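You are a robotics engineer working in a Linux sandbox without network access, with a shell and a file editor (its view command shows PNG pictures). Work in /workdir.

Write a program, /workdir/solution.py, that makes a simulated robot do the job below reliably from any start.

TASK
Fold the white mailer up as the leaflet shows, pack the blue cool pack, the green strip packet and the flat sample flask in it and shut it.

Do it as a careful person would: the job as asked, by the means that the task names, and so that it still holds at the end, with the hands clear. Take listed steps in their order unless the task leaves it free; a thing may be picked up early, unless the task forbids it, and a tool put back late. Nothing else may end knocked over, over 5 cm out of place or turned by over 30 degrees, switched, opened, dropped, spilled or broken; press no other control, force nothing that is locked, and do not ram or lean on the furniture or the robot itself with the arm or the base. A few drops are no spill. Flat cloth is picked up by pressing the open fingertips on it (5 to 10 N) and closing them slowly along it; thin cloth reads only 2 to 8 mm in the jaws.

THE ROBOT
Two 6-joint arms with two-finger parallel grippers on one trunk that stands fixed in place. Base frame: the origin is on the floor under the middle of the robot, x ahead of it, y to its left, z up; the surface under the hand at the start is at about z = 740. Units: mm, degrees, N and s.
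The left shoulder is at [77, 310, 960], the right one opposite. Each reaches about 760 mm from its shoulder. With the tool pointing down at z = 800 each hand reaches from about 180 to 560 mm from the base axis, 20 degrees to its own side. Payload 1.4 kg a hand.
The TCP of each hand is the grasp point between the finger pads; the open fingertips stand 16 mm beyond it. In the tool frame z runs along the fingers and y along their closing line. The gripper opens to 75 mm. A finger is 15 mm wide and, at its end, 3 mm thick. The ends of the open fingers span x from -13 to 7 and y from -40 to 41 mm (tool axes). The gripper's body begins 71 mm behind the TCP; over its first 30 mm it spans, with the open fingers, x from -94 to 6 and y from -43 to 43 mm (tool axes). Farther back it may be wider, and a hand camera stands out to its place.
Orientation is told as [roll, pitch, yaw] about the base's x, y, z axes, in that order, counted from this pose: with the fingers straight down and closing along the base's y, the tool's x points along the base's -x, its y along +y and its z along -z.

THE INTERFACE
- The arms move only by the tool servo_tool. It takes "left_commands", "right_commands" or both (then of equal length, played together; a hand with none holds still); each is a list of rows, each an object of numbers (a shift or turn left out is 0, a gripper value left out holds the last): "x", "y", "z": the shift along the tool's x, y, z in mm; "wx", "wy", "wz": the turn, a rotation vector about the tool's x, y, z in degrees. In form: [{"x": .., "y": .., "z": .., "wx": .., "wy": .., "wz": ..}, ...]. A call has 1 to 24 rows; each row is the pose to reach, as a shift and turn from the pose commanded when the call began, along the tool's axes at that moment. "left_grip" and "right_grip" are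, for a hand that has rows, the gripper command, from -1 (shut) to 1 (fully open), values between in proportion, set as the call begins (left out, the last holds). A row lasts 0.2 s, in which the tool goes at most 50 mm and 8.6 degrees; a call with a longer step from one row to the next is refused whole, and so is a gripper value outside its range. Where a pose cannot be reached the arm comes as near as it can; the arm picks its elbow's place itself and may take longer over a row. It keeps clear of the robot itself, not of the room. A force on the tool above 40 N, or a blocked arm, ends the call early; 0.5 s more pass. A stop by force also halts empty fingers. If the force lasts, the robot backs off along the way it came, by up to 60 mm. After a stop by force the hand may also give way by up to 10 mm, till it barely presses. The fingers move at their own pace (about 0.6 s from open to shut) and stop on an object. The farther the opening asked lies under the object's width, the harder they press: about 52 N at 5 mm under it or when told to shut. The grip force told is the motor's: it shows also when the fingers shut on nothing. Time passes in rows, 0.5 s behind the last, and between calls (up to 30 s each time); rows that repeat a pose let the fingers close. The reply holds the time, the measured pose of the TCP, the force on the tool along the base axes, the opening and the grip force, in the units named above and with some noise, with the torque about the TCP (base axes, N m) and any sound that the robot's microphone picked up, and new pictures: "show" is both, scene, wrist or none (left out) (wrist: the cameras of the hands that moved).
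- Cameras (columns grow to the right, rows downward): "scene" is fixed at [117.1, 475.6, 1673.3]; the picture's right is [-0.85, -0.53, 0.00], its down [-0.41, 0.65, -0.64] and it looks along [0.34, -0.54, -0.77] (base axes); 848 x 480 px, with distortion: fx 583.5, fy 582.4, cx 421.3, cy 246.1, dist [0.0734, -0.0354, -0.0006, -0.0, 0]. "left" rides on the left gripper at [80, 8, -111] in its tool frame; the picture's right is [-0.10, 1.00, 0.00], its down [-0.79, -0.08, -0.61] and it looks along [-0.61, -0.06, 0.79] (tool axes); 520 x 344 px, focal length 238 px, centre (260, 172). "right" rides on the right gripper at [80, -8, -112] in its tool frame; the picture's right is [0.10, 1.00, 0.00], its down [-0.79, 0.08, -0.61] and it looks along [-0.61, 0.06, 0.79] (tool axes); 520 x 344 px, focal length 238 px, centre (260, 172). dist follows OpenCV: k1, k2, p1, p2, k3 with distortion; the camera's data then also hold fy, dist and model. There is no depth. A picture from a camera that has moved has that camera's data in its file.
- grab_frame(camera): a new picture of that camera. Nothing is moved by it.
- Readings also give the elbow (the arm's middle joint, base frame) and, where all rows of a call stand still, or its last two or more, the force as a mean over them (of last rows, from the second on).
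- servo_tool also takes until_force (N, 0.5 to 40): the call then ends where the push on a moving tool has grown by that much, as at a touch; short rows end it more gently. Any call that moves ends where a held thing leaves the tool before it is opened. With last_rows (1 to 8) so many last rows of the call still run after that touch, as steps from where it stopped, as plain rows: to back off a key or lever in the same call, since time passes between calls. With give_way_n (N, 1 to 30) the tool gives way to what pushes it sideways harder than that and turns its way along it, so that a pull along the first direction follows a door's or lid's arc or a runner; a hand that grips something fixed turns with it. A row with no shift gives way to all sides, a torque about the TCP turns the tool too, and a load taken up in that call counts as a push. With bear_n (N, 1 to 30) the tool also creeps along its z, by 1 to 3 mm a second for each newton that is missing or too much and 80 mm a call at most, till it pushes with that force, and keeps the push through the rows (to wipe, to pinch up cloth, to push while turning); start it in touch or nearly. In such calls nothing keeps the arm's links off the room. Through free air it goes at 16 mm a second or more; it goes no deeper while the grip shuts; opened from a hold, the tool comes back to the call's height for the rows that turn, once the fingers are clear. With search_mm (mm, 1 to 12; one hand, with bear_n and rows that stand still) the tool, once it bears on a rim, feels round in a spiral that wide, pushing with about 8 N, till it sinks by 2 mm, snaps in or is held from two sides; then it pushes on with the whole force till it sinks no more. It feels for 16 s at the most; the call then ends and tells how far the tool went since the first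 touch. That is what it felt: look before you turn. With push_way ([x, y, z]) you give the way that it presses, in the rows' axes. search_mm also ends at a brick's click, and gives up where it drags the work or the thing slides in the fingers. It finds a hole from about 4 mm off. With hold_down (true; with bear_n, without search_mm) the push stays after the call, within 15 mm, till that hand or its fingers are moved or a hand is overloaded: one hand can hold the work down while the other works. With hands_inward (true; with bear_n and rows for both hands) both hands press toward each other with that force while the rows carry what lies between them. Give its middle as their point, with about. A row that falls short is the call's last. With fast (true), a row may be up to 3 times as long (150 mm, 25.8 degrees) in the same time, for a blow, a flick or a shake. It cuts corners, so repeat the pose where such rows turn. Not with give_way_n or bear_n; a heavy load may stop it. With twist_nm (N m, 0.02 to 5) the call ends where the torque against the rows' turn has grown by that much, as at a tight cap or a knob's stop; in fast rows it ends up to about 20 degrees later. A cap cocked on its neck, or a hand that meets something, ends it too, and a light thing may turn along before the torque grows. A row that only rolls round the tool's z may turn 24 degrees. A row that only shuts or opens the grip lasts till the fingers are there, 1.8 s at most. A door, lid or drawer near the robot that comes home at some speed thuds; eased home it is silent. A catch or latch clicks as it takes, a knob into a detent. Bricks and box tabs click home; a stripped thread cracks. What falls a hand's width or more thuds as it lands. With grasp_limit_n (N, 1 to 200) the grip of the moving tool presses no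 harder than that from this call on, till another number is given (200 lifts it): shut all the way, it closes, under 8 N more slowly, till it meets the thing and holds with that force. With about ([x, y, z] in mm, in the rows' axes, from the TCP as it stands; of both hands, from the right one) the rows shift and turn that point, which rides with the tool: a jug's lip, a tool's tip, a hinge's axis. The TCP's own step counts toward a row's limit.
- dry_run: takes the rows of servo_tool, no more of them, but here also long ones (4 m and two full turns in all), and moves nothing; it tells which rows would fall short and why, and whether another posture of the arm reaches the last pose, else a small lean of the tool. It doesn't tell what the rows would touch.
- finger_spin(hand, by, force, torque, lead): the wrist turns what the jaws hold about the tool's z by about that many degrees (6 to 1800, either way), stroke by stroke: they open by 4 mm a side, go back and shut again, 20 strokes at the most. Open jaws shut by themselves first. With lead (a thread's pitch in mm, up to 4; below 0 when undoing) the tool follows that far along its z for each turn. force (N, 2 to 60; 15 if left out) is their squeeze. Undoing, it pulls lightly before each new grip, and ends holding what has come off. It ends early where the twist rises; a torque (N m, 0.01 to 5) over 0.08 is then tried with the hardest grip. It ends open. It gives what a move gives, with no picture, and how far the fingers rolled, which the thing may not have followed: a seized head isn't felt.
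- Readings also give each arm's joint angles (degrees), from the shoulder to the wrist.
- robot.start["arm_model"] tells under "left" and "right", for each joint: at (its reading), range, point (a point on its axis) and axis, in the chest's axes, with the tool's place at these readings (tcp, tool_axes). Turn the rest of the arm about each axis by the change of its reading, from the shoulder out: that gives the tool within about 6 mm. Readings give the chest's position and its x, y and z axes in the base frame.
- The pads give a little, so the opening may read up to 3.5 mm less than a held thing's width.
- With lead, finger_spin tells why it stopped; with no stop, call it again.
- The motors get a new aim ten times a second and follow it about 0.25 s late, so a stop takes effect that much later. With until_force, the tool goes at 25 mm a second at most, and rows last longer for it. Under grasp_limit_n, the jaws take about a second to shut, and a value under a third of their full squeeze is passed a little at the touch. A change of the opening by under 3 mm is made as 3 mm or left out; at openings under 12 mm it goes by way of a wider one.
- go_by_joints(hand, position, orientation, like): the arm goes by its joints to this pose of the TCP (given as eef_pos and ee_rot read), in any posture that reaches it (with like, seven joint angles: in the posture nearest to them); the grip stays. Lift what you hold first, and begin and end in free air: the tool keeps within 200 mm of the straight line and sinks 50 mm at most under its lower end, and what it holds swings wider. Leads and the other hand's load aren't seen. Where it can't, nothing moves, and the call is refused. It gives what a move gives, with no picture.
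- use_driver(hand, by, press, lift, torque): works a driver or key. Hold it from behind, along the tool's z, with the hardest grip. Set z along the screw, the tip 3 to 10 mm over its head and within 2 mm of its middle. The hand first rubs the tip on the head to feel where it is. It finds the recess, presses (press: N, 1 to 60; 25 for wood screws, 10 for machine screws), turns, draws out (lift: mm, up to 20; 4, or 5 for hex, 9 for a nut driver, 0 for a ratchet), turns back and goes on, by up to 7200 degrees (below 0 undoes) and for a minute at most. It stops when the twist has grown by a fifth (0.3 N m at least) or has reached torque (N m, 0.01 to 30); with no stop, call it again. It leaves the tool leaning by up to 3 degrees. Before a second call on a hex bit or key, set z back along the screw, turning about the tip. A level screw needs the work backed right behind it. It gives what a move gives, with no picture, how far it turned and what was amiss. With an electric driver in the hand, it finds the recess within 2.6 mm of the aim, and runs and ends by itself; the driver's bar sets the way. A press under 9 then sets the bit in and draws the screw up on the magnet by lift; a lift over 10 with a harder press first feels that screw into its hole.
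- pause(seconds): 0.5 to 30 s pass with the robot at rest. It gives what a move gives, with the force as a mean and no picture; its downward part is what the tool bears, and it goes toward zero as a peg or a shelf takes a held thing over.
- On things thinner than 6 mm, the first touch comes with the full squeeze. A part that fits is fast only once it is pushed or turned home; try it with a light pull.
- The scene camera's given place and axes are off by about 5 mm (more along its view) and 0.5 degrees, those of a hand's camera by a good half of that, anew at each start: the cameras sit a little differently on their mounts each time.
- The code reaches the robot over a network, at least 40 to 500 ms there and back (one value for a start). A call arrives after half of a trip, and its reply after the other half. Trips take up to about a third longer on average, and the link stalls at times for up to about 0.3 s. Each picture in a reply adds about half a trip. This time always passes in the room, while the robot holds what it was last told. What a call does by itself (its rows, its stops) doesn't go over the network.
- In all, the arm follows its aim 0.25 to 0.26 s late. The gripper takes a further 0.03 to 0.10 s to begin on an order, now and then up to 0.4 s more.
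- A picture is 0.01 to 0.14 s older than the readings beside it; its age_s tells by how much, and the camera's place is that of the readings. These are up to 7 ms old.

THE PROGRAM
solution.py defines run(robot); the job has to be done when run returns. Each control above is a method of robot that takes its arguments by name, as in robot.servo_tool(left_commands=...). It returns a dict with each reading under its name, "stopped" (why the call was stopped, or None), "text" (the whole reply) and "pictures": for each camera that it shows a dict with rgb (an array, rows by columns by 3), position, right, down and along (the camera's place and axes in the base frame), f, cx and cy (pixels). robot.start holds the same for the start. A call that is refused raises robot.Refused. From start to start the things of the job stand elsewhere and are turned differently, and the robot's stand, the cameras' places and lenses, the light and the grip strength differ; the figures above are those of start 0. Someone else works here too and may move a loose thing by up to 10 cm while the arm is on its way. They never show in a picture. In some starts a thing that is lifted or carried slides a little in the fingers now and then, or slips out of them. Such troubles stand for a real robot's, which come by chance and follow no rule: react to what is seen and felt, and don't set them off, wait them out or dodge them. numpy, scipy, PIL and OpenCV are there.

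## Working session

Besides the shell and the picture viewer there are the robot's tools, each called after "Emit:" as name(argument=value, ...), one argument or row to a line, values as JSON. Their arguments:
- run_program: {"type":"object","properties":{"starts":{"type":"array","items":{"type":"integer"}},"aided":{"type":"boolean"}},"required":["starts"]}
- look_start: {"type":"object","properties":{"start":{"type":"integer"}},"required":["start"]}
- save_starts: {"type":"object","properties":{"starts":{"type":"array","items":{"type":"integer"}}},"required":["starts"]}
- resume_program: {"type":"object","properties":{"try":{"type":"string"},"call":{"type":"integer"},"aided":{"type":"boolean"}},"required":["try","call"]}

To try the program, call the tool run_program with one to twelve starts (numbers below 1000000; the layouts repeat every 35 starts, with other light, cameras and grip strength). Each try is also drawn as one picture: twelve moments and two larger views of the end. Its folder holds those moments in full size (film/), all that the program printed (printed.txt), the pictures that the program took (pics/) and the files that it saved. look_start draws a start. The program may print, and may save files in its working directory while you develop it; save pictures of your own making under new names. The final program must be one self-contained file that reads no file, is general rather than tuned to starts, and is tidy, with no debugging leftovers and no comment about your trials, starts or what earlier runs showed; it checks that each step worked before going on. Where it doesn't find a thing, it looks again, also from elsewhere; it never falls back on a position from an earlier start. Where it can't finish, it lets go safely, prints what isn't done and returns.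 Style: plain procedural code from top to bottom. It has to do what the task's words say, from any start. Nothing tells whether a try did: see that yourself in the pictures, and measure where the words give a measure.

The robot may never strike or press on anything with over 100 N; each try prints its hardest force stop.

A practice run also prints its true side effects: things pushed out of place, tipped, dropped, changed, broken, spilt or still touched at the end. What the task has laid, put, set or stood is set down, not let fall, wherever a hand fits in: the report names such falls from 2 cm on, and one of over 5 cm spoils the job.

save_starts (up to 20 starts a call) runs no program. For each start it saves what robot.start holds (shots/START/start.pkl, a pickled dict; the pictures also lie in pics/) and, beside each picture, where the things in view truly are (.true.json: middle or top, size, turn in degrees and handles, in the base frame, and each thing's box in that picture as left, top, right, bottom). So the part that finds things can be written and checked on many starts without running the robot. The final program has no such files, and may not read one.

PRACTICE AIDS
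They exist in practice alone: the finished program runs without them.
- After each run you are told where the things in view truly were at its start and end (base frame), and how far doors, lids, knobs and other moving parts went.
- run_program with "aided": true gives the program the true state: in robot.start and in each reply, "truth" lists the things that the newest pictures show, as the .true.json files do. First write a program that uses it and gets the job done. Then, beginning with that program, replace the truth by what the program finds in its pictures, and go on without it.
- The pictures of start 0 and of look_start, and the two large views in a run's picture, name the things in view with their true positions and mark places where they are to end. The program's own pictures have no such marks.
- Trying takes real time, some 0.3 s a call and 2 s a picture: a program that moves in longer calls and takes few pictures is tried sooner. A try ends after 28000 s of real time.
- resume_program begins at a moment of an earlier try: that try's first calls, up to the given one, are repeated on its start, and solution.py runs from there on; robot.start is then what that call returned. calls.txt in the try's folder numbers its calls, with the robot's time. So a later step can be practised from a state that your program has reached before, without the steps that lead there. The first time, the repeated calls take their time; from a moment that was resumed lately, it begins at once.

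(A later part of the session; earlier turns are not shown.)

```bash
cd /workdir/dev; sed -n 1,420p main.py
```

```text
"""Fold the white mailer, pack the cool pack, the strip packet and the flask in it, and shut it."""
import re
from collections import namedtuple
from types import SimpleNamespace

import cv2
import numpy as np
from scipy.optimize import minimize
from scipy.spatial.transform import Rotation

TABLE = 740.0
LEFT, RIGHT = -1, 1
NAME = {LEFT: "left", RIGHT: "right"}
S = SimpleNamespace()


class Failed(Exception):
    pass


# ---------------------------------------------------------------- geometry

def vec(*v):
    return np.array(v, float)


def unit(v):
    v = np.array(v, float)
    return v / np.linalg.norm(v)


def sin(a):
    return np.sin(np.radians(a))


def cos(a):
    return np.cos(np.radians(a))


def atan(y, x):
    return np.degrees(np.arctan2(y, x))


def wrap(a):
    return (a + 180) % 360 - 180


def turn(v):
    """Rotation matrix of a rotation vector in degrees."""
    return cv2.Rodrigues(np.radians(np.array(v, float)))[0]


def turn_of(R):
    return np.degrees(Rotation.from_matrix(R).as_rotvec())


def rx(a):
    return turn((a, 0, 0))


def ry(a):
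    return turn((0, a, 0))


def rz(a):
    return turn((0, 0, a))


def attitude(along, camera):
    """Tool axes with the fingers pointing along one direction and the camera's side facing another."""
    z = unit(along)
    x = unit(vec(*camera) - z * (z @ vec(*camera)))
    return np.c_[x, np.cross(z, x), z]


def leaning(heading, lean, roll=0):
    """Fingers that point down and by `lean` toward `heading`; with no roll the camera trails."""
    return rz(heading) @ ry(-lean) @ rz(roll) @ DOWN


DOWN = np.diag([-1.0, 1.0, -1.0])

# ---------------------------------------------------------------- the arms

LOW = vec(-148, -88, 17, -88, 2, -118)
HIGH = vec(173, 118, 175, 88, 178, 118)
STIFFNESS = vec(60, 68, 60, 12, 11.3, 9)  # N m per radian
FRICTION = vec(.3, .5, .5, .4, .4, .3)  # degrees by which a joint trails its command
FLANGE = np.array([[0, 0, 1.0], [0, 1, 0], [-1, 0, 0]])
TIP = vec(0, 0, 16)
HAND_CORNERS = np.array([(x, y * s, z) for s in (1, -1) for x, y, z in (
    (104, 22, -104), (104, 22, -138), (70, 22, -104), (8, 43, -60), (8, 43, -101), (-94, 43, -50), (-94, 43, -101),
    (-44, 32, -190), (-12, 0, -190))], float)


def shoulder(hand):
    return vec(60, -300 * hand, 960)


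def chain(hand, q):
    """The tool's place and axes, and a point and the axis of each joint."""
    R = rz(hand * q[0])
    p0 = shoulder(hand)
    p1 = p0 + R @ vec(20, 0, 0)
    axes = [vec(0, 0, hand)] + [R[:, 1]] * 3
    R = R @ ry(q[1])
    p2 = p1 + R @ vec(0, 0, 264)
    R = R @ ry(q[2] - 90)
    p3 = p2 + R @ vec(245, 0, 60)
    R = R @ ry(q[3])
    p4 = p3 + R @ vec(74, 0, 0)
    axes.append(-hand * R[:, 2])
    R = R @ rz(-hand * (q[4] - 90))
    axes.append(hand * R[:, 0])
    R = R @ rx(hand * q[5])
    return p4 + R @ vec(166.3, 0, -44), R @ FLANGE, np.array([p0, p1, p2, p3, p4, p4]), np.array(axes)


def joints(hand, p, R):
    """Joint angles for a tool pose, and how many degrees they keep from their limits."""
    w = p - R @ vec(44, 0, 166.3) - shoulder(hand)
    azimuth = atan(w[1], w[0])
    M = rz(-azimuth) @ R @ FLANGE.T
    swing = np.degrees(np.arcsin(np.clip(M[1, 0], -1, 1)))
    pitch = wrap(atan(-M[2, 0], M[0, 0]) - 90) + 90
    N = (ry(pitch) @ rz(swing)).T @ M
    u, v = np.hypot(w[0], w[1]) - 20 - 74 * cos(pitch), w[2] + 74 * sin(pitch)
    span, upper, fore = np.hypot(u, v), 264, np.hypot(245, 60)
    bend = np.degrees(np.arccos(np.clip((span ** 2 - upper ** 2 - fore ** 2) / (2 * upper * fore), -1, 1)))
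    lift = atan(u, v) - atan(fore * sin(bend), upper + fore * cos(bend))
    elbow = bend + atan(60, 245)
    q = vec(hand * azimuth, lift, elbow, pitch - lift - elbow + 90, 90 - hand * swing, hand * atan(N[2, 1], N[1, 1]))
    return q, min((q - LOW).min(), (HIGH - q).min(), (upper + fore - span) / 2)


def read_pose(hand):
    R = Rotation.from_euler("xyz", S.reply[NAME[hand] + "_ee_rot"], degrees=True).as_matrix() @ DOWN
    return vec(*S.reply[NAME[hand] + "_eef_pos"]), R


def read_joints(hand):
    return joints(hand, *read_pose(hand))[0]


def joint_error(hand):
    """True minus read joint angles: the joints' offsets and the first joint's play."""
    return S.offset[hand] + vec(S.play[hand] * S.slack[hand], 0, 0, 0, 0, 0)


def true_pose(hand):
    return chain(hand, read_joints(hand) + joint_error(hand))[:2]


def width(hand):
    return S.reply[NAME[hand] + "_width"]


# A waypoint: where a point of the tool is to be, the tool's axes, the force that it is to exert,
# that point in tool axes, and the longest step of a row on the way there.
Way = namedtuple("Way", "at R force point step")


def way(at, R, force=(0, 0, 0), point=TIP, step=45):
    return Way(vec(*at), R, vec(*force), vec(*point), step)


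def box_way(at, R, force=(0, 0, 0), point=TIP, step=45):
    """The same, given in the mailer's frame."""
    M = rz(S.box[2])
    return way(from_box(at), M @ R, M @ vec(*force), point, step)


def raised(w, height, step=45):
    return w._replace(at=w.at + (0, 0, height), force=np.zeros(3), step=step)


def backed(w, by, step=45):
    return w._replace(at=w.at - w.R[:, 2] * by, force=np.zeros(3), step=step)


def shifted(w, *by):
    return w._replace(at=w.at + rz(S.box[2]) @ vec(*by), force=np.zeros(3))


def pushing(w, *force):
    return w._replace(force=rz(S.box[2]) @ vec(*force))


def landing(w, height=60):
    """From above down to a waypoint, whose force comes only after the touch."""
    return [raised(w, height, 70), raised(w, 10, 30), raised(w, -1, 12), w._replace(step=20)]


def pad_of(R, heading, opening):
    """The tip of the finger whose pad faces a heading."""
    return vec(0, -opening / 2 * np.sign(R[:, 1] @ (cos(heading), sin(heading), 0)), 16)


def from_box(at):
    return vec(S.box[0], S.box[1], TABLE) + rz(S.box[2]) @ vec(*at)


def to_box(at):
    return rz(-S.box[2]) @ (at - vec(S.box[0], S.box[1], TABLE))


def point_now(hand, point=TIP):
    p, R = true_pose(hand)
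    return p + R @ vec(*point)


def way_joints(hand, w):
    """Joint angles for a waypoint, and how well they keep from their limits and the hand from the trunk."""
    p = w.at - w.R @ w.point
    q, margin = joints(hand, p, w.R)
    corners = HAND_CORNERS @ w.R.T + p
    from_trunk = np.maximum(corners[:, 0] - 160, np.abs(corners[:, 2] - 821) - 41).min()
    return q, min(margin, from_trunk / 3)


def reachable(hand, ways, margin=3):
    return all(way_joints(hand, w)[1] > margin for w in ways)


def heading_from_shoulder(hand, at):
    return atan(at[1] - shoulder(hand)[1], at[0] - shoulder(hand)[0])


def felt_force(hand):
    """The force that a hand exerts, judged by how far the soft arm stays behind its aim."""
    w = S.aim[hand]
    points, axes = chain(hand, read_joints(hand) + joint_error(hand))[2:]
    levers = np.cross(axes, (w.at - points) / 1000)
    softness = 1000 * levers.T @ (levers / STIFFNESS[:, None])
    return w.force + np.linalg.solve(softness + np.eye(3) * .5, w.at - point_now(hand, w.point))


def between(a, b, n):
    start = a.at + a.R @ (b.point - a.point)
    spin = turn_of(a.R.T @ b.R)
    return [Way(start + (b.at - start) * t, a.R @ turn(spin * t), a.force + (b.force - a.force) * t, b.point, b.step)
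            for t in np.arange(1, n + 1) / n]


def rows_between(a, b):
    far = np.linalg.norm(b.at - a.at - a.R @ (b.point - a.point)) + 3 * np.linalg.norm(b.force - a.force)
    spin = np.linalg.norm(turn_of(a.R.T @ b.R))
    return between(a, b, max(1, int(np.ceil(max(far / b.step, spin / (15 if b.step >= 30 else 8)) - .01))))


def within_reach(hand, w):
    """The waypoint, with the fingers leant away from the shoulder as far as the arm needs to get there."""
    M = rz(heading_from_shoulder(hand, w.at))
    for lean in range(0, 31, 2):
        leant = w._replace(R=M @ ry(-lean) @ M.T @ w.R)
        q = way_joints(hand, leant)[0]
        if q[2] > 24 and q[3] < 84:
            return leant
    return w


def command_for(hand, w):
    """The pose to command so that the soft, rubbing, miscalibrated arm gets to a waypoint with its force."""
    q = way_joints(hand, within_reach(hand, w))[0]
    points, axes = chain(hand, q)[2:]
    give = np.degrees(np.cross(axes, (w.at - points) / 1000) @ w.force / STIFFNESS)
    S.drift[hand] = np.clip(S.drift[hand] + (q - S.last_joints[hand]) / .4, -1, 1)
    S.last_joints[hand] = q
    S.slack[hand] = np.clip(-S.drift[hand][0] - give[0] / .15, -1, 1)
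    return chain(hand, np.clip(q + give + FRICTION * S.drift[hand] - joint_error(hand), LOW + 1, HIGH - 1))[:2]


def servo(paths, grips, options):
    """Plays up to 24 commanded poses for each hand."""
    call = dict(options)
    for hand, path in paths.items():
        p0, R0 = S.command[hand]
        rows = []
        for p, R in path:
            if np.linalg.norm(p - S.command[hand][0]) > 48 or np.linalg.norm(turn_of(S.command[hand][1].T @ R)) > 8.4:
                call["fast"] = True
            rows.append(dict(zip(("x", "y", "z", "wx", "wy", "wz"), map(float, (*R0.T @ (p - p0), *turn_of(R0.T @ R))))))
            S.command[hand] = p, R
        call[NAME[hand] + "_commands"] = rows
        if hand in grips:
            call[NAME[hand] + "_grip"] = float(np.clip(grips[hand] / 37.5 - 1, -1, 1))
    S.reply = S.robot.servo_tool(**call)
    S.heard += S.reply["text"]
    return S.reply["stopped"] or ("out of reach" if "out of reach" in S.reply["text"] else "")


def move(ways, grips=None, dwell=0, loaded=False, **options):
    """Takes each hand through its waypoints, all hands together; grips are openings in mm.
    Card that gives way in the jaws stops the robot as a lost load does: unless loaded, the move then goes on."""
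    grips, paths = grips or {}, {}
    for hand, hand_ways in ways.items():
        paths[hand] = [S.command[hand]]
        for w in hand_ways:
            paths[hand] += [command_for(hand, row) for row in rows_between(S.aim[hand], w)]
            S.aim[hand] = w
    for hand in grips:
        paths.setdefault(hand, [S.command[hand]])
    count = max(2, max(len(path) for path in paths.values()) + dwell)
    first, stops = 1, 0
    while first < count:
        rows = range(first, min(first + 24, count))
        stop = servo({hand: [path[min(k, len(path) - 1)] for k in rows] for hand, path in paths.items()}, grips, options)
        if not stop:
            first += 24
        elif "left the tool" in stop and not loaded and stops < 4:
            stops += 1
            first = max(0, first + int(re.search(r"row (\d+)", stop + " row 1").group(1)) - 2)
            for hand in NAME:
                paths.setdefault(hand, [S.command[hand]])
                S.command[hand] = read_pose(hand)
        else:
            for hand in NAME:
                take_pose_as_aim(hand)
            raise Failed(stop)


def take_pose_as_aim(hand):
    S.command[hand] = read_pose(hand)
    S.last_joints[hand] = read_joints(hand) + joint_error(hand)
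    S.aim[hand] = way(point_now(hand), true_pose(hand)[1])


def begin(robot):
    S.robot, S.reply, S.heard = robot, robot.start, ""
    S.offset = {hand: np.zeros(6) for hand in NAME}
    S.drift = {hand: np.zeros(6) for hand in NAME}
    S.play = {hand: .3 for hand in NAME}
    S.slack = {hand: 0.0 for hand in NAME}
    S.command, S.aim, S.last_joints, S.holds, S.items = {}, {}, {}, {}, {}
    S.folds = {name: 0.0 for name in PANELS if name != "base"}
    S.tone = {hand: unit((15, 11, 7)) for hand in NAME}
    S.mount = {hand: told_mount(hand, robot.start["pictures"][NAME[hand]]) for hand in NAME}
    S.box = vec(420, 0, 0)
    S.doubt = np.diag(vec(300, 300, 180, *[1, 1, 1.5, 2.5, 2.5, 2.5, .3] * 2) ** 2)
    for hand in NAME:
        take_pose_as_aim(hand)


# ---------------------------------------------------------------- the mailer
# Its frame: the origin under the middle of the base, x to its right, y toward the lid.

CARD = 2.6
Panel = namedtuple("Panel", "parent hinge axis outline")


def mirrored(half):
    return np.array(half + [(-x, y) for x, y in half[::-1] if x], float)


PANELS = {
    "base": Panel(None, (0, 0), (1, 0), mirrored([(98.2, 54), (98.2, -54)])),
    "front": Panel("base", (0, -54), (-1, 0), mirrored([(96, -54), (96, -117), (10, -117), (7, -110), (0, -107)])),
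    "back": Panel("base", (0, 54), (1, 0), mirrored([(96, 117), (96, 54)])),
    "lid": Panel("back", (0, 117), (1, 0), mirrored([(88.4, 221.5), (88.4, 117)])),
    "flap": Panel("lid", (0, 221.5), (1, 0),
                  mirrored([(62, 277.5), (70, 276), (77, 271.5), (81.5, 265), (83, 257), (83, 221.5)])),
}
for side in NAME:
    ear = np.array([(95, 114.5), (120, 113), (144, 99), (144, 60), (141, 57), (95, 57)])
    for name, parent, x, outline in (
            ("front ear", "front", 95, ear[::-1] * (1, -1)),
            ("back ear", "back", 95, ear),
            ("outer", "base", 98.2, [(98.2, 55.3), (162, 55.3), (162, -55.3), (98.2, -55.3)]),
            ("top", ("outer", side), 161.2, [(161.2, 52), (168.2, 52), (168.2, -52), (161.2, -52)]),
            ("inner", ("top", side), 168.2, [(168.2, 51.8), (227.5, 49), (227.5, -49), (168.2, -51.8)]),
            ("wing", "lid", 87, [(87, 215.8), (140.5, 196), (140.5, 164), (132, 151), (122, 139), (110, 128.5),
                                 (98, 121.5), (87, 119)])):
        PANELS[name, side] = Panel(parent, (side * x, 0), (0, -side), (np.array(outline) * (side, 1))[::side])


def panel_frames(folds):
    """For each panel, the turn and shift that take a point of the flat blank to its folded place."""
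    frames = {"base": (np.eye(3), np.zeros(3))}
    for name, panel in PANELS.items():
        if panel.parent:
            R, p = frames[panel.parent]
            hinge, fold = vec(*panel.hinge, CARD / 2), turn(vec(*panel.axis, 0) * folds.get(name, 0))
            frames[name] = R @ fold, p + R @ (hinge - fold @ hinge)
    return frames


def on_panel(name, x, y, folds, above=0):
    R, p = panel_frames(folds)[name]
    return R @ vec(x, y, CARD / 2 + above) + p


def lineage(name):
    return [name] + lineage(PANELS[name].parent) if name else []


def rim_samples(outline, step=6):
    """Points along an outline and its direction there."""
    samples = []
    for a, b in zip(outline, np.roll(outline, -1, 0)):
        n = int(np.linalg.norm(b - a) / step + .3)
        samples += [(*(a + (b - a) * (k + .5) / n), *unit(b - a)) for k in range(n)]
    return np.array(samples)


RIMS = {name: rim_samples(panel.outline) for name, panel in PANELS.items()}
BLANK = np.array([(x, y, 0) for rim in RIMS.values() for x, y in rim[::3, :2]])

# ---------------------------------------------------------------- pictures

# `contrast` is each pixel's distance from the table's colour, `table` marks the pixels that have that colour.
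Shot = namedtuple("Shot", "hand joints slack opening f centre rgb contrast table")
FINGER_EDGE = np.array([(6, .1, 16), (6, 1.8, 16), (6.8, 5.6, -11.6), (6.8, 22.8, -51.5)])


def shot_of(hand, picture):
    rgb = cv2.GaussianBlur(picture["rgb"].astype(np.float32), (0, 0), .7)
    r, g, b = rgb.transpose(2, 0, 1)
    brown = (r > 1.45 * b) & (r > 1.12 * g) & (r < 1.75 * g) & (g > 1.1 * b) & (r > 45)
    if brown.sum() > 3000:
        S.tone[hand] = unit(np.median(rgb[brown], 0))
```

```bash
cd /workdir/dev; sed -n 420,860p main.py
```

```text
        S.tone[hand] = unit(np.median(rgb[brown], 0))
    contrast = np.linalg.norm(np.cross(rgb, S.tone[hand]), axis=2).astype(np.float32)
    table = (contrast < .13 * np.linalg.norm(rgb, axis=2)) & (r > 35) & (g / S.tone[hand][1] > .8 * b / S.tone[hand][2])
    return Shot(hand, read_joints(hand), S.slack[hand], width(hand), picture["f"], vec(picture["cx"], picture["cy"]),
                rgb, contrast, table)


def snap(hand):
    return shot_of(hand, S.robot.grab_frame(camera=NAME[hand])["pictures"][NAME[hand]])


def told_mount(hand, picture):
    p, R = read_pose(hand)
    u, _, v = np.linalg.svd(np.c_[picture["right"], picture["down"], picture["along"]])
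    return R.T @ (picture["position"] - p), R.T @ u @ v


def shot_chain(shot):
    play = vec(S.play[shot.hand] * shot.slack, 0, 0, 0, 0, 0)
    return chain(shot.hand, shot.joints + S.offset[shot.hand] + play)


def camera_of(shot):
    p, R = shot_chain(shot)[:2]
    place, axes = S.mount[shot.hand]
    return p + R @ place, R @ axes


def project(shot, camera, points):
    seen = (points - camera[0]) @ camera[1]
    return shot.centre + shot.f * seen[..., :2] / np.maximum(seen[..., 2:], 5)


def sample(image, uv):
    return cv2.remap(image, uv[..., 0].astype(np.float32), uv[..., 1].astype(np.float32), cv2.INTER_LINEAR)


def robust_step(J, misses, scale, information, so_far):
    """A Gauss-Newton step that discounts outliers, and the information that the measurements add."""
    step = np.zeros(J.shape[1])
    for _ in range(6):
        weights = 1 / (1 + ((misses - J @ step) / scale) ** 2) ** 2
        gained = J.T @ (J * weights[:, None])
        step = np.linalg.solve(gained + information, J.T @ (weights * misses) - information @ so_far)
    return step, gained


def find_mount(shot):
    """Corrects the camera's place on the hand from the outline of the open fingers against the white card."""
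    grey = shot.rgb.mean(2)
    place, axes = S.mount[shot.hand]
    edge = FINGER_EDGE + (0, shot.opening / 2, 0)
    stretches = [(a * (1, s, 1), b * (1, s, 1), s, n)
                 for s in (1, -1) for a, b, n in zip(edge, edge[1:], (6, 12, 16))]
    points = np.array([a + (b - a) * (k + 2) / (n + 3) for a, b, s, n in stretches for k in range(n)])
    along = np.array([unit(b - a) * s for a, b, s, n in stretches for k in range(n)])
    tips = np.array([(6, s * (shot.opening / 2 + .9), 16) for s in (1, -1)])
    found = []
    for u, v in project(shot, (place, axes), tips).astype(int):
        patch = grey[v - 14:v + 22, u - 14:u + 15]
        labels = cv2.connectedComponents((patch < np.percentile(patch, (10, 90)).mean()).astype(np.uint8))[1]
        if np.percentile(patch[0], 20) < 2 * np.percentile(patch, 5) or not labels[-1].any():
            return None
        rows, columns = np.nonzero(labels == np.bincount(labels[-1][labels[-1] > 0]).argmax())
        found.append((u - 14 + columns[rows <= rows.min() + 1].mean(), v - 14.5 + rows.min()))

    def slopes(at, shift):
        return np.stack([project(shot, (place + shift + e * .01, axes), at) - project(shot, (place + shift, axes), at)
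                         for e in np.eye(3)], -1) / .01

    shift = np.zeros(3)
    for _ in range(3):
        misses = (found - project(shot, (place + shift, axes), tips)).ravel()
        shift += robust_step(slopes(tips, shift).reshape(4, 3), misses, 100, np.eye(3) * .02, shift)[0]
    coarse = shift.copy()
    for reach in (5, 3, 2):
        uv = project(shot, (place + shift, axes), points)
        normal = normals(project(shot, (place + shift, axes), points + along * .1) - uv)
        offsets = np.arange(-reach - .5, reach + .51, .25)
        values = sample(grey, uv[:, None] + normal[:, None] * offsets[:, None])
        rise = np.maximum(values[:, 4:] - values[:, :-4], 0)
        peak = np.maximum(rise - .6 * rise.max(1, keepdims=True), 0) + 1e-9
        clear = rise.max(1) > 8
        J = np.einsum("nij,ni->nj", slopes(points, shift), normal)
        shift += robust_step(J[clear], (peak @ offsets[2:-2] / peak.sum(1))[clear], 1, np.eye(3) * .05, shift - coarse)[0]
    return shift + (1, 0, -2.5) if np.linalg.norm(shift) < 12 else None


def normals(directions):
    return np.c_[directions[:, 1], -directions[:, 0]] / (np.linalg.norm(directions, axis=1)[:, None] + 1e-9)


def find_edges(shot, uv, normal, reach):
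    """How far along each outward normal a thing gives way to the table, and whether it does."""
    offsets = np.arange(-reach - 3, reach + 3.01, .5)
    lines = uv[:, None] + normal[:, None] * offsets[:, None]
    contrast, table = sample(shot.contrast, lines), sample(shot.table.astype(np.float32), lines)
    drop = (contrast[:, 5:-7] - contrast[:, 7:-5]) * (contrast[:, 1:-11] > 30) * (table[:, 12:] > .5)
    n, k = np.arange(len(uv)), np.argmax(drop * np.exp(-.5 * (offsets[6:-6] / reach) ** 2), 1)
    k = np.clip(k, 1, drop.shape[1] - 2)
    before, at, after = drop[n, k - 1], drop[n, k], drop[n, k + 1]
    fine = np.clip((before - after) / (2 * (before - 2 * at + after) - 1e-6), -1, 1)
    return offsets[6:-6][k] + fine / 2, at > 7


def placed_panels(box, folds, eye):
    """Each panel's axes, and the place of its origin on the face that is turned to the eye."""
    M, placed = rz(box[2]), {}
    for name, (R, p) in panel_frames(folds).items():
        R, p = M @ R, M @ p + (box[0], box[1], TABLE)
        placed[name] = R, p + R[:, 2] * CARD * (R[:, 2] @ (eye - p) > 0)
    return placed


def silhouette(polygons, shape):
    mask = np.zeros(shape, np.uint8)
    for polygon in polygons:
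        cv2.fillPoly(mask, [np.round(np.clip(polygon, -4000, 4000) * 8).astype(np.int32)], 1, shift=3)
    return mask


def outlines(placed):
    return [PANELS[name].outline @ R[:, :2].T + p for name, (R, p) in placed.items()]


def mailer_rim(shot, camera, folds):
    """The points of the mailer's silhouette in a picture: place, pixel, outward normal and panel."""
    placed = placed_panels(S.box, folds, camera[0])
    names = [name for name in placed for _ in RIMS[name]]
    points = np.concatenate([RIMS[name][:, :2] @ R[:, :2].T + p for name, (R, p) in placed.items()])
    along = np.concatenate([RIMS[name][:, 2:] @ R[:, :2].T for name, (R, p) in placed.items()])
    uv = project(shot, camera, points)
    normal = normals(project(shot, camera, points + along) - uv)
    covered = silhouette([project(shot, camera, o) for o in outlines(placed)], shot.table.shape).astype(np.float32)
    ahead, behind = (sample(covered, uv[:, None] + normal[:, None] * vec(2, 3.5, 5)[:, None] * s) for s in (1, -1))
    normal[ahead[:, 0] > behind[:, 0]] *= -1
    keep = (np.minimum(ahead.max(1), behind.max(1)) < .3) & (np.abs(ahead[:, 0] - behind[:, 0]) > .6)
    keep &= (np.abs(uv - shot.centre) < shot.centre - 3).all(1) & ((points - camera[0]) @ camera[1][:, 2] > 40)
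    return points[keep], uv[keep], normal[keep], [name for name, kept in zip(names, keep) if kept]


def state_of(hand):
    """Where a hand's six joint offsets and its play lie in the estimated state, after the mailer's x, y and yaw."""
    return np.arange(7) + (3 if hand == LEFT else 10)


def fit_mailer(shot, loose=None, reaches=(10, 7, 5, 3, 2), guess=None):
    """Fits the mailer's outline to a picture: a Kalman update of its pose, of the arm's errors and of
    the loose folds (name: doubt in degrees, updated too). A guess is the pose at which the mailer seems to lie.
    Returns how many points of the outline were found."""
    hand, loose = shot.hand, loose or {}
    information = np.diag(1 / vec(*np.ones(17), 1.2, 1.2, 1.2, .4, .4, .4, *loose.values()) ** 2)
    information[:17, :17] = np.linalg.inv(S.doubt)
    so_far, found, targets = np.zeros(len(information)), 0, None
    if guess is not None:
        targets = project(shot, camera_of(shot), BLANK @ rz(guess[2]).T + (guess[0], guess[1], TABLE))
        near = (np.abs(targets - shot.centre) < shot.centre).all(1)
        flat, targets = BLANK[near], targets[near]
    for reach in (0, 0, 0) * (guess is not None) + tuple(reaches):
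        p, R, pivots, axes = shot_chain(shot)
        tip, (eye, lens) = p + R @ TIP, camera_of(shot)
        camera = tip + turn(so_far[20:23]) @ (eye - tip) + so_far[17:20], turn(so_far[20:23]) @ lens
        if reach:
            points, uv, normal, names = mailer_rim(shot, camera, S.folds)
            if len(points) < 10:
                return 0
            misses, clear = find_edges(shot, uv, normal, reach)
        else:
            points = np.tile(flat @ rz(S.box[2]).T + from_box((0, 0, 0)), (2, 1))
            normal, names = np.repeat(np.eye(2), len(flat), 0), ["base"] * len(points)
            misses = ((np.tile(targets, (2, 1)) - project(shot, camera, points)) * normal).sum(1)
            clear = np.ones(len(points), bool)
        here = project(shot, camera, points)
        slope = np.stack([((project(shot, camera, points + e * .1) - here) * normal).sum(1) / .1 for e in np.eye(3)], 1)

        def swing(axis, pivot):
            return np.radians(np.cross(points - pivot, slope) @ axis)

        J = np.zeros((len(points), len(so_far)))
        J[:, :3] = np.c_[slope[:, :2], swing(vec(0, 0, 1), from_box((0, 0, 0)))]
        J[:, state_of(hand)] = -np.c_[np.transpose([swing(*joint) for joint in zip(axes, pivots)]),
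                                      swing(axes[0], pivots[0]) * shot.slack]
        J[:, 17:23] = -np.c_[slope, np.transpose([swing(e, tip) for e in np.eye(3)])]
        placed = placed_panels(S.box, S.folds, eye)
        for k, name in enumerate(loose):
            R, p = placed[name]
            rides = [name in lineage(n) for n in names]
            J[:, 23 + k] = swing(R[:, :2] @ PANELS[name].axis, p + R[:, :2] @ PANELS[name].hinge) * rides
        step, gained = robust_step(J[clear], misses[clear], max(reach / 3, .8) if reach else 1000, information, so_far)
        found = int((clear & (np.abs(misses - J @ step) < 1.2)).sum())
        so_far += step
        S.box = S.box + step[:3]
        for h in NAME:
            S.offset[h], S.play[h] = S.offset[h] + step[state_of(h)[:6]], S.play[h] + step[state_of(h)[6]]
        for k, name in enumerate(loose):
            S.folds[name] += step[23 + k]
    doubt = np.linalg.inv(information + gained)
    S.doubt = doubt[:17, :17]
    loose.update(zip(loose, np.sqrt(np.diag(doubt)[23:] + 1)))
    return found


def doubt_mailer(shift, yaw):
    """Notes that the mailer may have moved."""
    S.doubt[:3, :3] += np.diag(vec(shift, shift, yaw) ** 2)


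def from_above(shot, image, middle, half, cell, height=0.0):
    """A picture redrawn as a square map of the table: rows along x, columns along y."""
    steps = np.arange(-half, half + 1) * cell
    grid = np.stack(np.broadcast_arrays(middle[0] + steps[:, None], middle[1] + steps, TABLE + height), -1)
    return sample(image.astype(np.float32), project(shot, camera_of(shot), grid))


def search(shot, shapes, middle, size, reach, cell):
    """Slides shapes (lists of polygons round the origin) over the table near `middle`, to where one best matches
    a gap in the table's colour. Returns the score (1 at best), that shape's index and its place."""
    eye, half, spare = camera_of(shot)[0] - (middle[0], middle[1], TABLE), int(size / cell), int(reach / cell)
    table = from_above(shot, shot.table, middle, half + spare, cell)
    matches = []
    for k, polygons in enumerate(shapes):
        shadows = [(eye + (p - eye) * eye[2] / np.maximum(eye[2] - p[:, 2:], 20))[:, :2] for p in polygons]
        shape = silhouette([shadow[:, ::-1] / cell + half for shadow in shadows], (2 * half + 1,) * 2)
        blurred = cv2.GaussianBlur(shape.astype(np.float32), (0, 0), 3)
        pattern = np.where(shape, (2 * blurred - 2.1) * (blurred > .62), 2 * blurred).astype(np.float32)
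        _, score, _, (column, row) = cv2.minMaxLoc(cv2.matchTemplate(table, pattern, cv2.TM_CCORR))
        matches.append((score / (pattern[pattern > 0].sum() + 1), k, middle[:2] + (vec(row, column) - spare) * cell))
    return max(matches, key=lambda match: match[0])


def search_mailer(shot, reach, spin, spin_step):
    """The score and pose of the flat blank's best match within a reach and a turn from its expected pose."""
    yaws, eye = S.box[2] + np.arange(-spin, spin + 1, spin_step), camera_of(shot)[0] - from_box((0, 0, 0))
    shapes = [[outline - (0, 0, TABLE) for outline in outlines(placed_panels((0, 0, yaw), S.folds, eye + (0, 0, TABLE)))]
              for yaw in yaws]
    score, k, place = search(shot, shapes, S.box, 340, reach, 4)
    return score, vec(*place, wrap(yaws[k]))


def whiteness(shot):
    """The picture at a quarter of its size: 1 where something white hides the table, -1 where the table shows."""
    eye, lens = camera_of(shot)
    size = shot.table.shape[1] // 4, shot.table.shape[0] // 4
    pixels = np.stack(np.meshgrid(*map(np.arange, size)), -1) * 4 + 1.5
    rays = np.dstack([(pixels - shot.centre) / shot.f, np.ones(size[::-1])]) @ lens.T
    ground = eye + rays * (TABLE - eye[2]) / np.minimum(rays[..., 2:], -.05)
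    inside = sample(S.room, (ground[..., 1::-1] - (MAP_Y[0], MAP_X[0])) / 5) > 12
    white, table = (cv2.resize(mask.astype(np.float32), size, interpolation=cv2.INTER_AREA)
                    for mask in ((shot.rgb[..., 2] > 80) & ~shot.table, shot.table))
    return white * inside - table


def match_mailer(shots, loose, starts):
    """Shifts, turns and folds the mailer till it covers the most white and the least table, from each of some starts
    (pose and loose folds). Returns the best, and how much of the white round it that one explains."""
    views = [(shot, camera_of(shot), whiteness(shot)) for shot in shots]
    scales = vec(25, 25, 8, *loose.values())

    def masks(x):
        folds = {**S.folds, **dict(zip(loose, x[3:]))}
        return [(silhouette([(project(shot, camera, outline) - 1.5) / 4
                             for outline in outlines(placed_panels(x[:3], folds, camera[0]))], white.shape), white)
                for shot, camera, white in views]

    def cost(u, start):
        return 2 * u[:3] @ u[:3] + 6 * u[3:] @ u[3:] - sum((mask * white).sum() for mask, white in masks(start + u * scales))

    fits = []
    for start in starts:
        u = np.zeros(len(scales))
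        for size in (1.5, -.5):
            simplex = np.vstack([u, u + size * np.eye(len(u))])
            fit = minimize(cost, u, (start,), "Nelder-Mead", options=dict(initial_simplex=simplex, xatol=.15, fatol=8))
            u = fit.x
        fits.append((fit.fun, start + u * scales))
    best = min(fits, key=lambda fit: fit[0])[1]
    covered, near = np.sum([((mask * white).sum(), (cv2.dilate(mask, np.ones((13, 13))) * white.clip(0)).sum())
                            for mask, white in masks(best)], 0)
    return best, covered / (near + 25)


# ---------------------------------------------------------------- looking about

def home(hand):
    return way((290, -320 * hand, TABLE + 190), DOWN, step=70)


def view_way(hand, target, R, distance, slant=18):
    """Puts the hand's camera at a distance from a target, which it sees at a slant from the fingers' direction."""
    eye = target - R @ vec(-sin(slant), 0, cos(slant)) * distance
    return way(eye + R @ (TIP - S.mount[hand][0]), R, step=70)


def lookout(hand):
    """Where a hand waits, above its side of the mailer and with all of it in view."""
    return view_way(hand, vec(np.clip(S.box[0], 380, 450), -65 * hand, TABLE + 60), leaning(75 * hand, 18), 330)


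def high_lookout(hand):
    return way((300, -190 * hand, TABLE + 300), leaning(25 * hand, 22), step=70)


def overhead(hand, w):
    """The waypoint between the lookout and a place beside the mailer."""
    tip, spin = w.at + w.R @ (TIP - w.point), turn_of(w.R.T @ lookout(hand).R)
    ways = [way((tip[0], tip[1], max(tip[2], TABLE + 170)), w.R @ turn(spin * share), step=70)
            for share in (.5, .4, .3, .2, .1, 0)]
    return next((w for w in ways if reachable(hand, [w], 10)), ways[-1])


def approach(hand, *ways):
    return [overhead(hand, ways[0]), ways[0]._replace(step=70), *ways[1:]]


def departure(hand, *ways):
    return [*ways, overhead(hand, (S.aim[hand], *ways)[-1]), lookout(hand)]


def loose_folds():
    """The folds whose angles a picture has to tell, and how doubtful they are."""
    if S.folds["inner", LEFT] or S.folds["inner", RIGHT]:
        return {"lid": 20, "flap": 25} if S.folds["flap"] else {"lid": 4}
    return {name: doubt for name, doubt, bent in (("front", 8, "front"), ("back", 8, "back"), ("lid", 4, "back")) if S.folds[bent]}


def recognise(shots):
    """Finds the mailer in some pictures: near where it was, else farther off. A creased lid may stand anyhow."""
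    loose = loose_folds()
    starts = [vec(*S.box, *(S.folds[name] for name in loose))]
    if "flap" in loose:
        starts += [vec(*S.box, lid, flap) for lid, flap in ((10, 45), (40, 0), (45, 80), (85, 95))]
    best, share = match_mailer(shots, loose, starts)
    if share < .85:
        shifts = [vec(*(rz(72 * k) @ (75, 0, spin)), *np.zeros(len(loose))) for k in range(5) for spin in (-25, 0, 25)]
        best, share = match_mailer(shots, loose, [best] + [starts[0] + shift for shift in shifts])
        if "flap" in loose:
            best, share = match_mailer(shots, loose, [vec(*best[:3], *start[3:]) for start in starts])
    if share < .7:
        return False
    doubt_mailer(6 + np.linalg.norm((best[:3] - S.box)[:2]), 2 + abs(best[2] - S.box[2]))
    S.folds.update({name: angle for name, angle in zip(loose, best[3:]) if abs(angle - S.folds[name]) > 8})
    return sum(fit_mailer(shot, loose, guess=best[:3] if shot is shots[0] else None) for shot in shots) > 45


def locate(*hands):
    """Finds the mailer anew from the lookouts of these hands, or else from higher up."""
    for view in (lookout, high_lookout):
        if any(np.linalg.norm(S.aim[hand].at - view(hand).at) > 25 or width(hand) < 40 for hand in hands):
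            move({hand: [view(hand)] for hand in hands}, {hand: 75 for hand in hands}, dwell=1)
        S.shots = [snap(hand) for hand in hands]
        if recognise(S.shots):
            return
    raise Failed("the mailer was not seen")


def calibration_shots(hand):
    """Views the flat blank from several postures, which tells the arm's errors and the camera's place."""
    middle = from_box((0, 10, 0))
    heading = heading_from_shoulder(hand, middle)
    shots = []
    for lean, roll, distance, slant in ((5, 0, 300, 18), (15, -70, 280, 18), (35, 0, 260, 18), (15, 70, 280, 18),
                                        (5, 0, 212, 38), (10, 30 * hand, 215, 38)):
        views = [view_way(hand, middle, leaning(heading, lean + more, roll), distance, slant) for more in range(0, 40, 5)]
        views = [w for w in views if reachable(hand, [w]) and w.at[2] > TABLE + 30]
        if views:
            move({hand: views[:1]}, {hand: 75}, dwell=1)
            shots.append(snap(hand))
    shifts = [shift for shift in map(find_mount, shots) if shift is not None]
    if shifts:
        S.mount[hand] = S.mount[hand][0] + np.median(shifts, 0), S.mount[hand][1]
    return shots


MAP_X, MAP_Y = np.arange(-200, 1301, 5), np.arange(-750, 751, 5)


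def map_table(shots):
    """Notes the table's front edge, how far back it is clear, and each place's distance from its bounds."""
    free = sum(from_above(shot, shot.table, (550, 0), 150, 5) for shot in shots) > .5
    blank = [(outline[:, :2] - (MAP_X[0], MAP_Y[0]))[:, ::-1] / 5
             for outline in outlines(placed_panels(S.box, {}, vec(0, 0, 0)))]
    hidden = (~free & (silhouette(blank, free.shape) == 0)).astype(np.uint8)
    disc = cv2.getStructuringElement(cv2.MORPH_ELLIPSE, (19, 19))
    blocked = (hidden & cv2.dilate(cv2.erode(hidden, disc), disc, iterations=2)) > 0
    S.back = MAP_X[np.argmax(blocked & (MAP_X > 540)[:, None], 0)]
    S.edge = np.percentile(MAP_X[np.argmax(~blocked, 0)][np.abs(MAP_Y) < 400], 60)
    S.room = cv2.distanceTransform((~blocked & (MAP_X >= S.edge)[:, None]).astype(np.uint8), cv2.DIST_L2, 5) * 5


def survey():
    """Finds the blank, calibrates the arms on it, and maps the table."""
    shots = [snap(hand) for hand in NAME]
    _, pose, shot = max(((*search_mailer(shot, 240, 180, 6), shot) for shot in shots), key=lambda match: match[0])
    S.box = pose
    if fit_mailer(shot) < 70:
        raise Failed("the mailer was not seen")
    for hand in NAME:
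        move({-hand: [home(-hand)]})
        for shot in calibration_shots(hand):
            fit_mailer(shot, guess=search_mailer(shot, 40, 9, 3)[1])
            shots.append(shot)
    move({hand: [home(hand)] for hand in NAME}, dwell=1)
    map_table(shots + [snap(hand) for hand in NAME])


# ---------------------------------------------------------------- the things to pack

SIZE = {"cool pack": (95, 52, 17), "strip packet": (80, 40, 17), "flask": (70, 42, 20)}


def colour_of(name, shot):
    r, g, b = shot.rgb.transpose(2, 0, 1)
    return {"cool pack": (b > 1.5 * r) & (b > 1.1 * g) & (b > 60),
            "strip packet": (g > 1.35 * r) & (g > 1.2 * b) & (g > 30),
            "flask": (r > 2.1 * g) & (r > 2.1 * b) & (r > 70)}[name]


def spot(name, shot, middle, reach):
    """Looks for a thing near `middle`, by its colour and then its silhouette; notes its pose if it is there."""
    foot = np.array([(1, 1, 0), (1, -1, 0), (-1, -1, 0), (-1, 1, 0)]) * SIZE[name] / 2
    top = foot + (0, 0, SIZE[name][2])
    faces = [foot, top] + [np.array([foot[k - 1], foot[k], top[k], top[k - 1]]) for k in range(4)]
    yaws = np.arange(-90, 90, 4)
    shapes = [[face @ rz(yaw).T for face in faces] for yaw in yaws]
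    coloured = from_above(shot, colour_of(name, shot), middle, reach // 3, 3, 12) > .5
    _, _, blobs, centres = cv2.connectedComponentsWithStats(cv2.dilate(coloured.astype(np.uint8), np.ones((9, 9))))
    matches = [search(shot, shapes, middle[:2] + (centre[::-1] - reach // 3) * 3, 110, 50, 2)
               for area, centre in zip(blobs[1:, 4], centres[1:]) if 130 < area < 2500]
    score, k, place = max(matches, key=lambda match: match[0], default=(0, 0, None))
    if score > .6:
        S.items[name] = vec(*place, yaws[k])
    return score > .6


def find_item(name, first):
    """Looks over the table for a thing, from one view after another."""
    for hand in (first, -first):
        for x, y, height, heading in ((330, 290, 230, 0), (230, 370, 230, 10), (420, 240, 250, -20), (330, 330, 250, 45)):
            w = way((x, -y * hand, TABLE + height), leaning(-heading * hand, (x - 230) / 8), step=70)
            move({hand: [w]}, {hand: 75}, dwell=1)
            if spot(name, snap(hand), vec(500, -250 * hand), 390):
```

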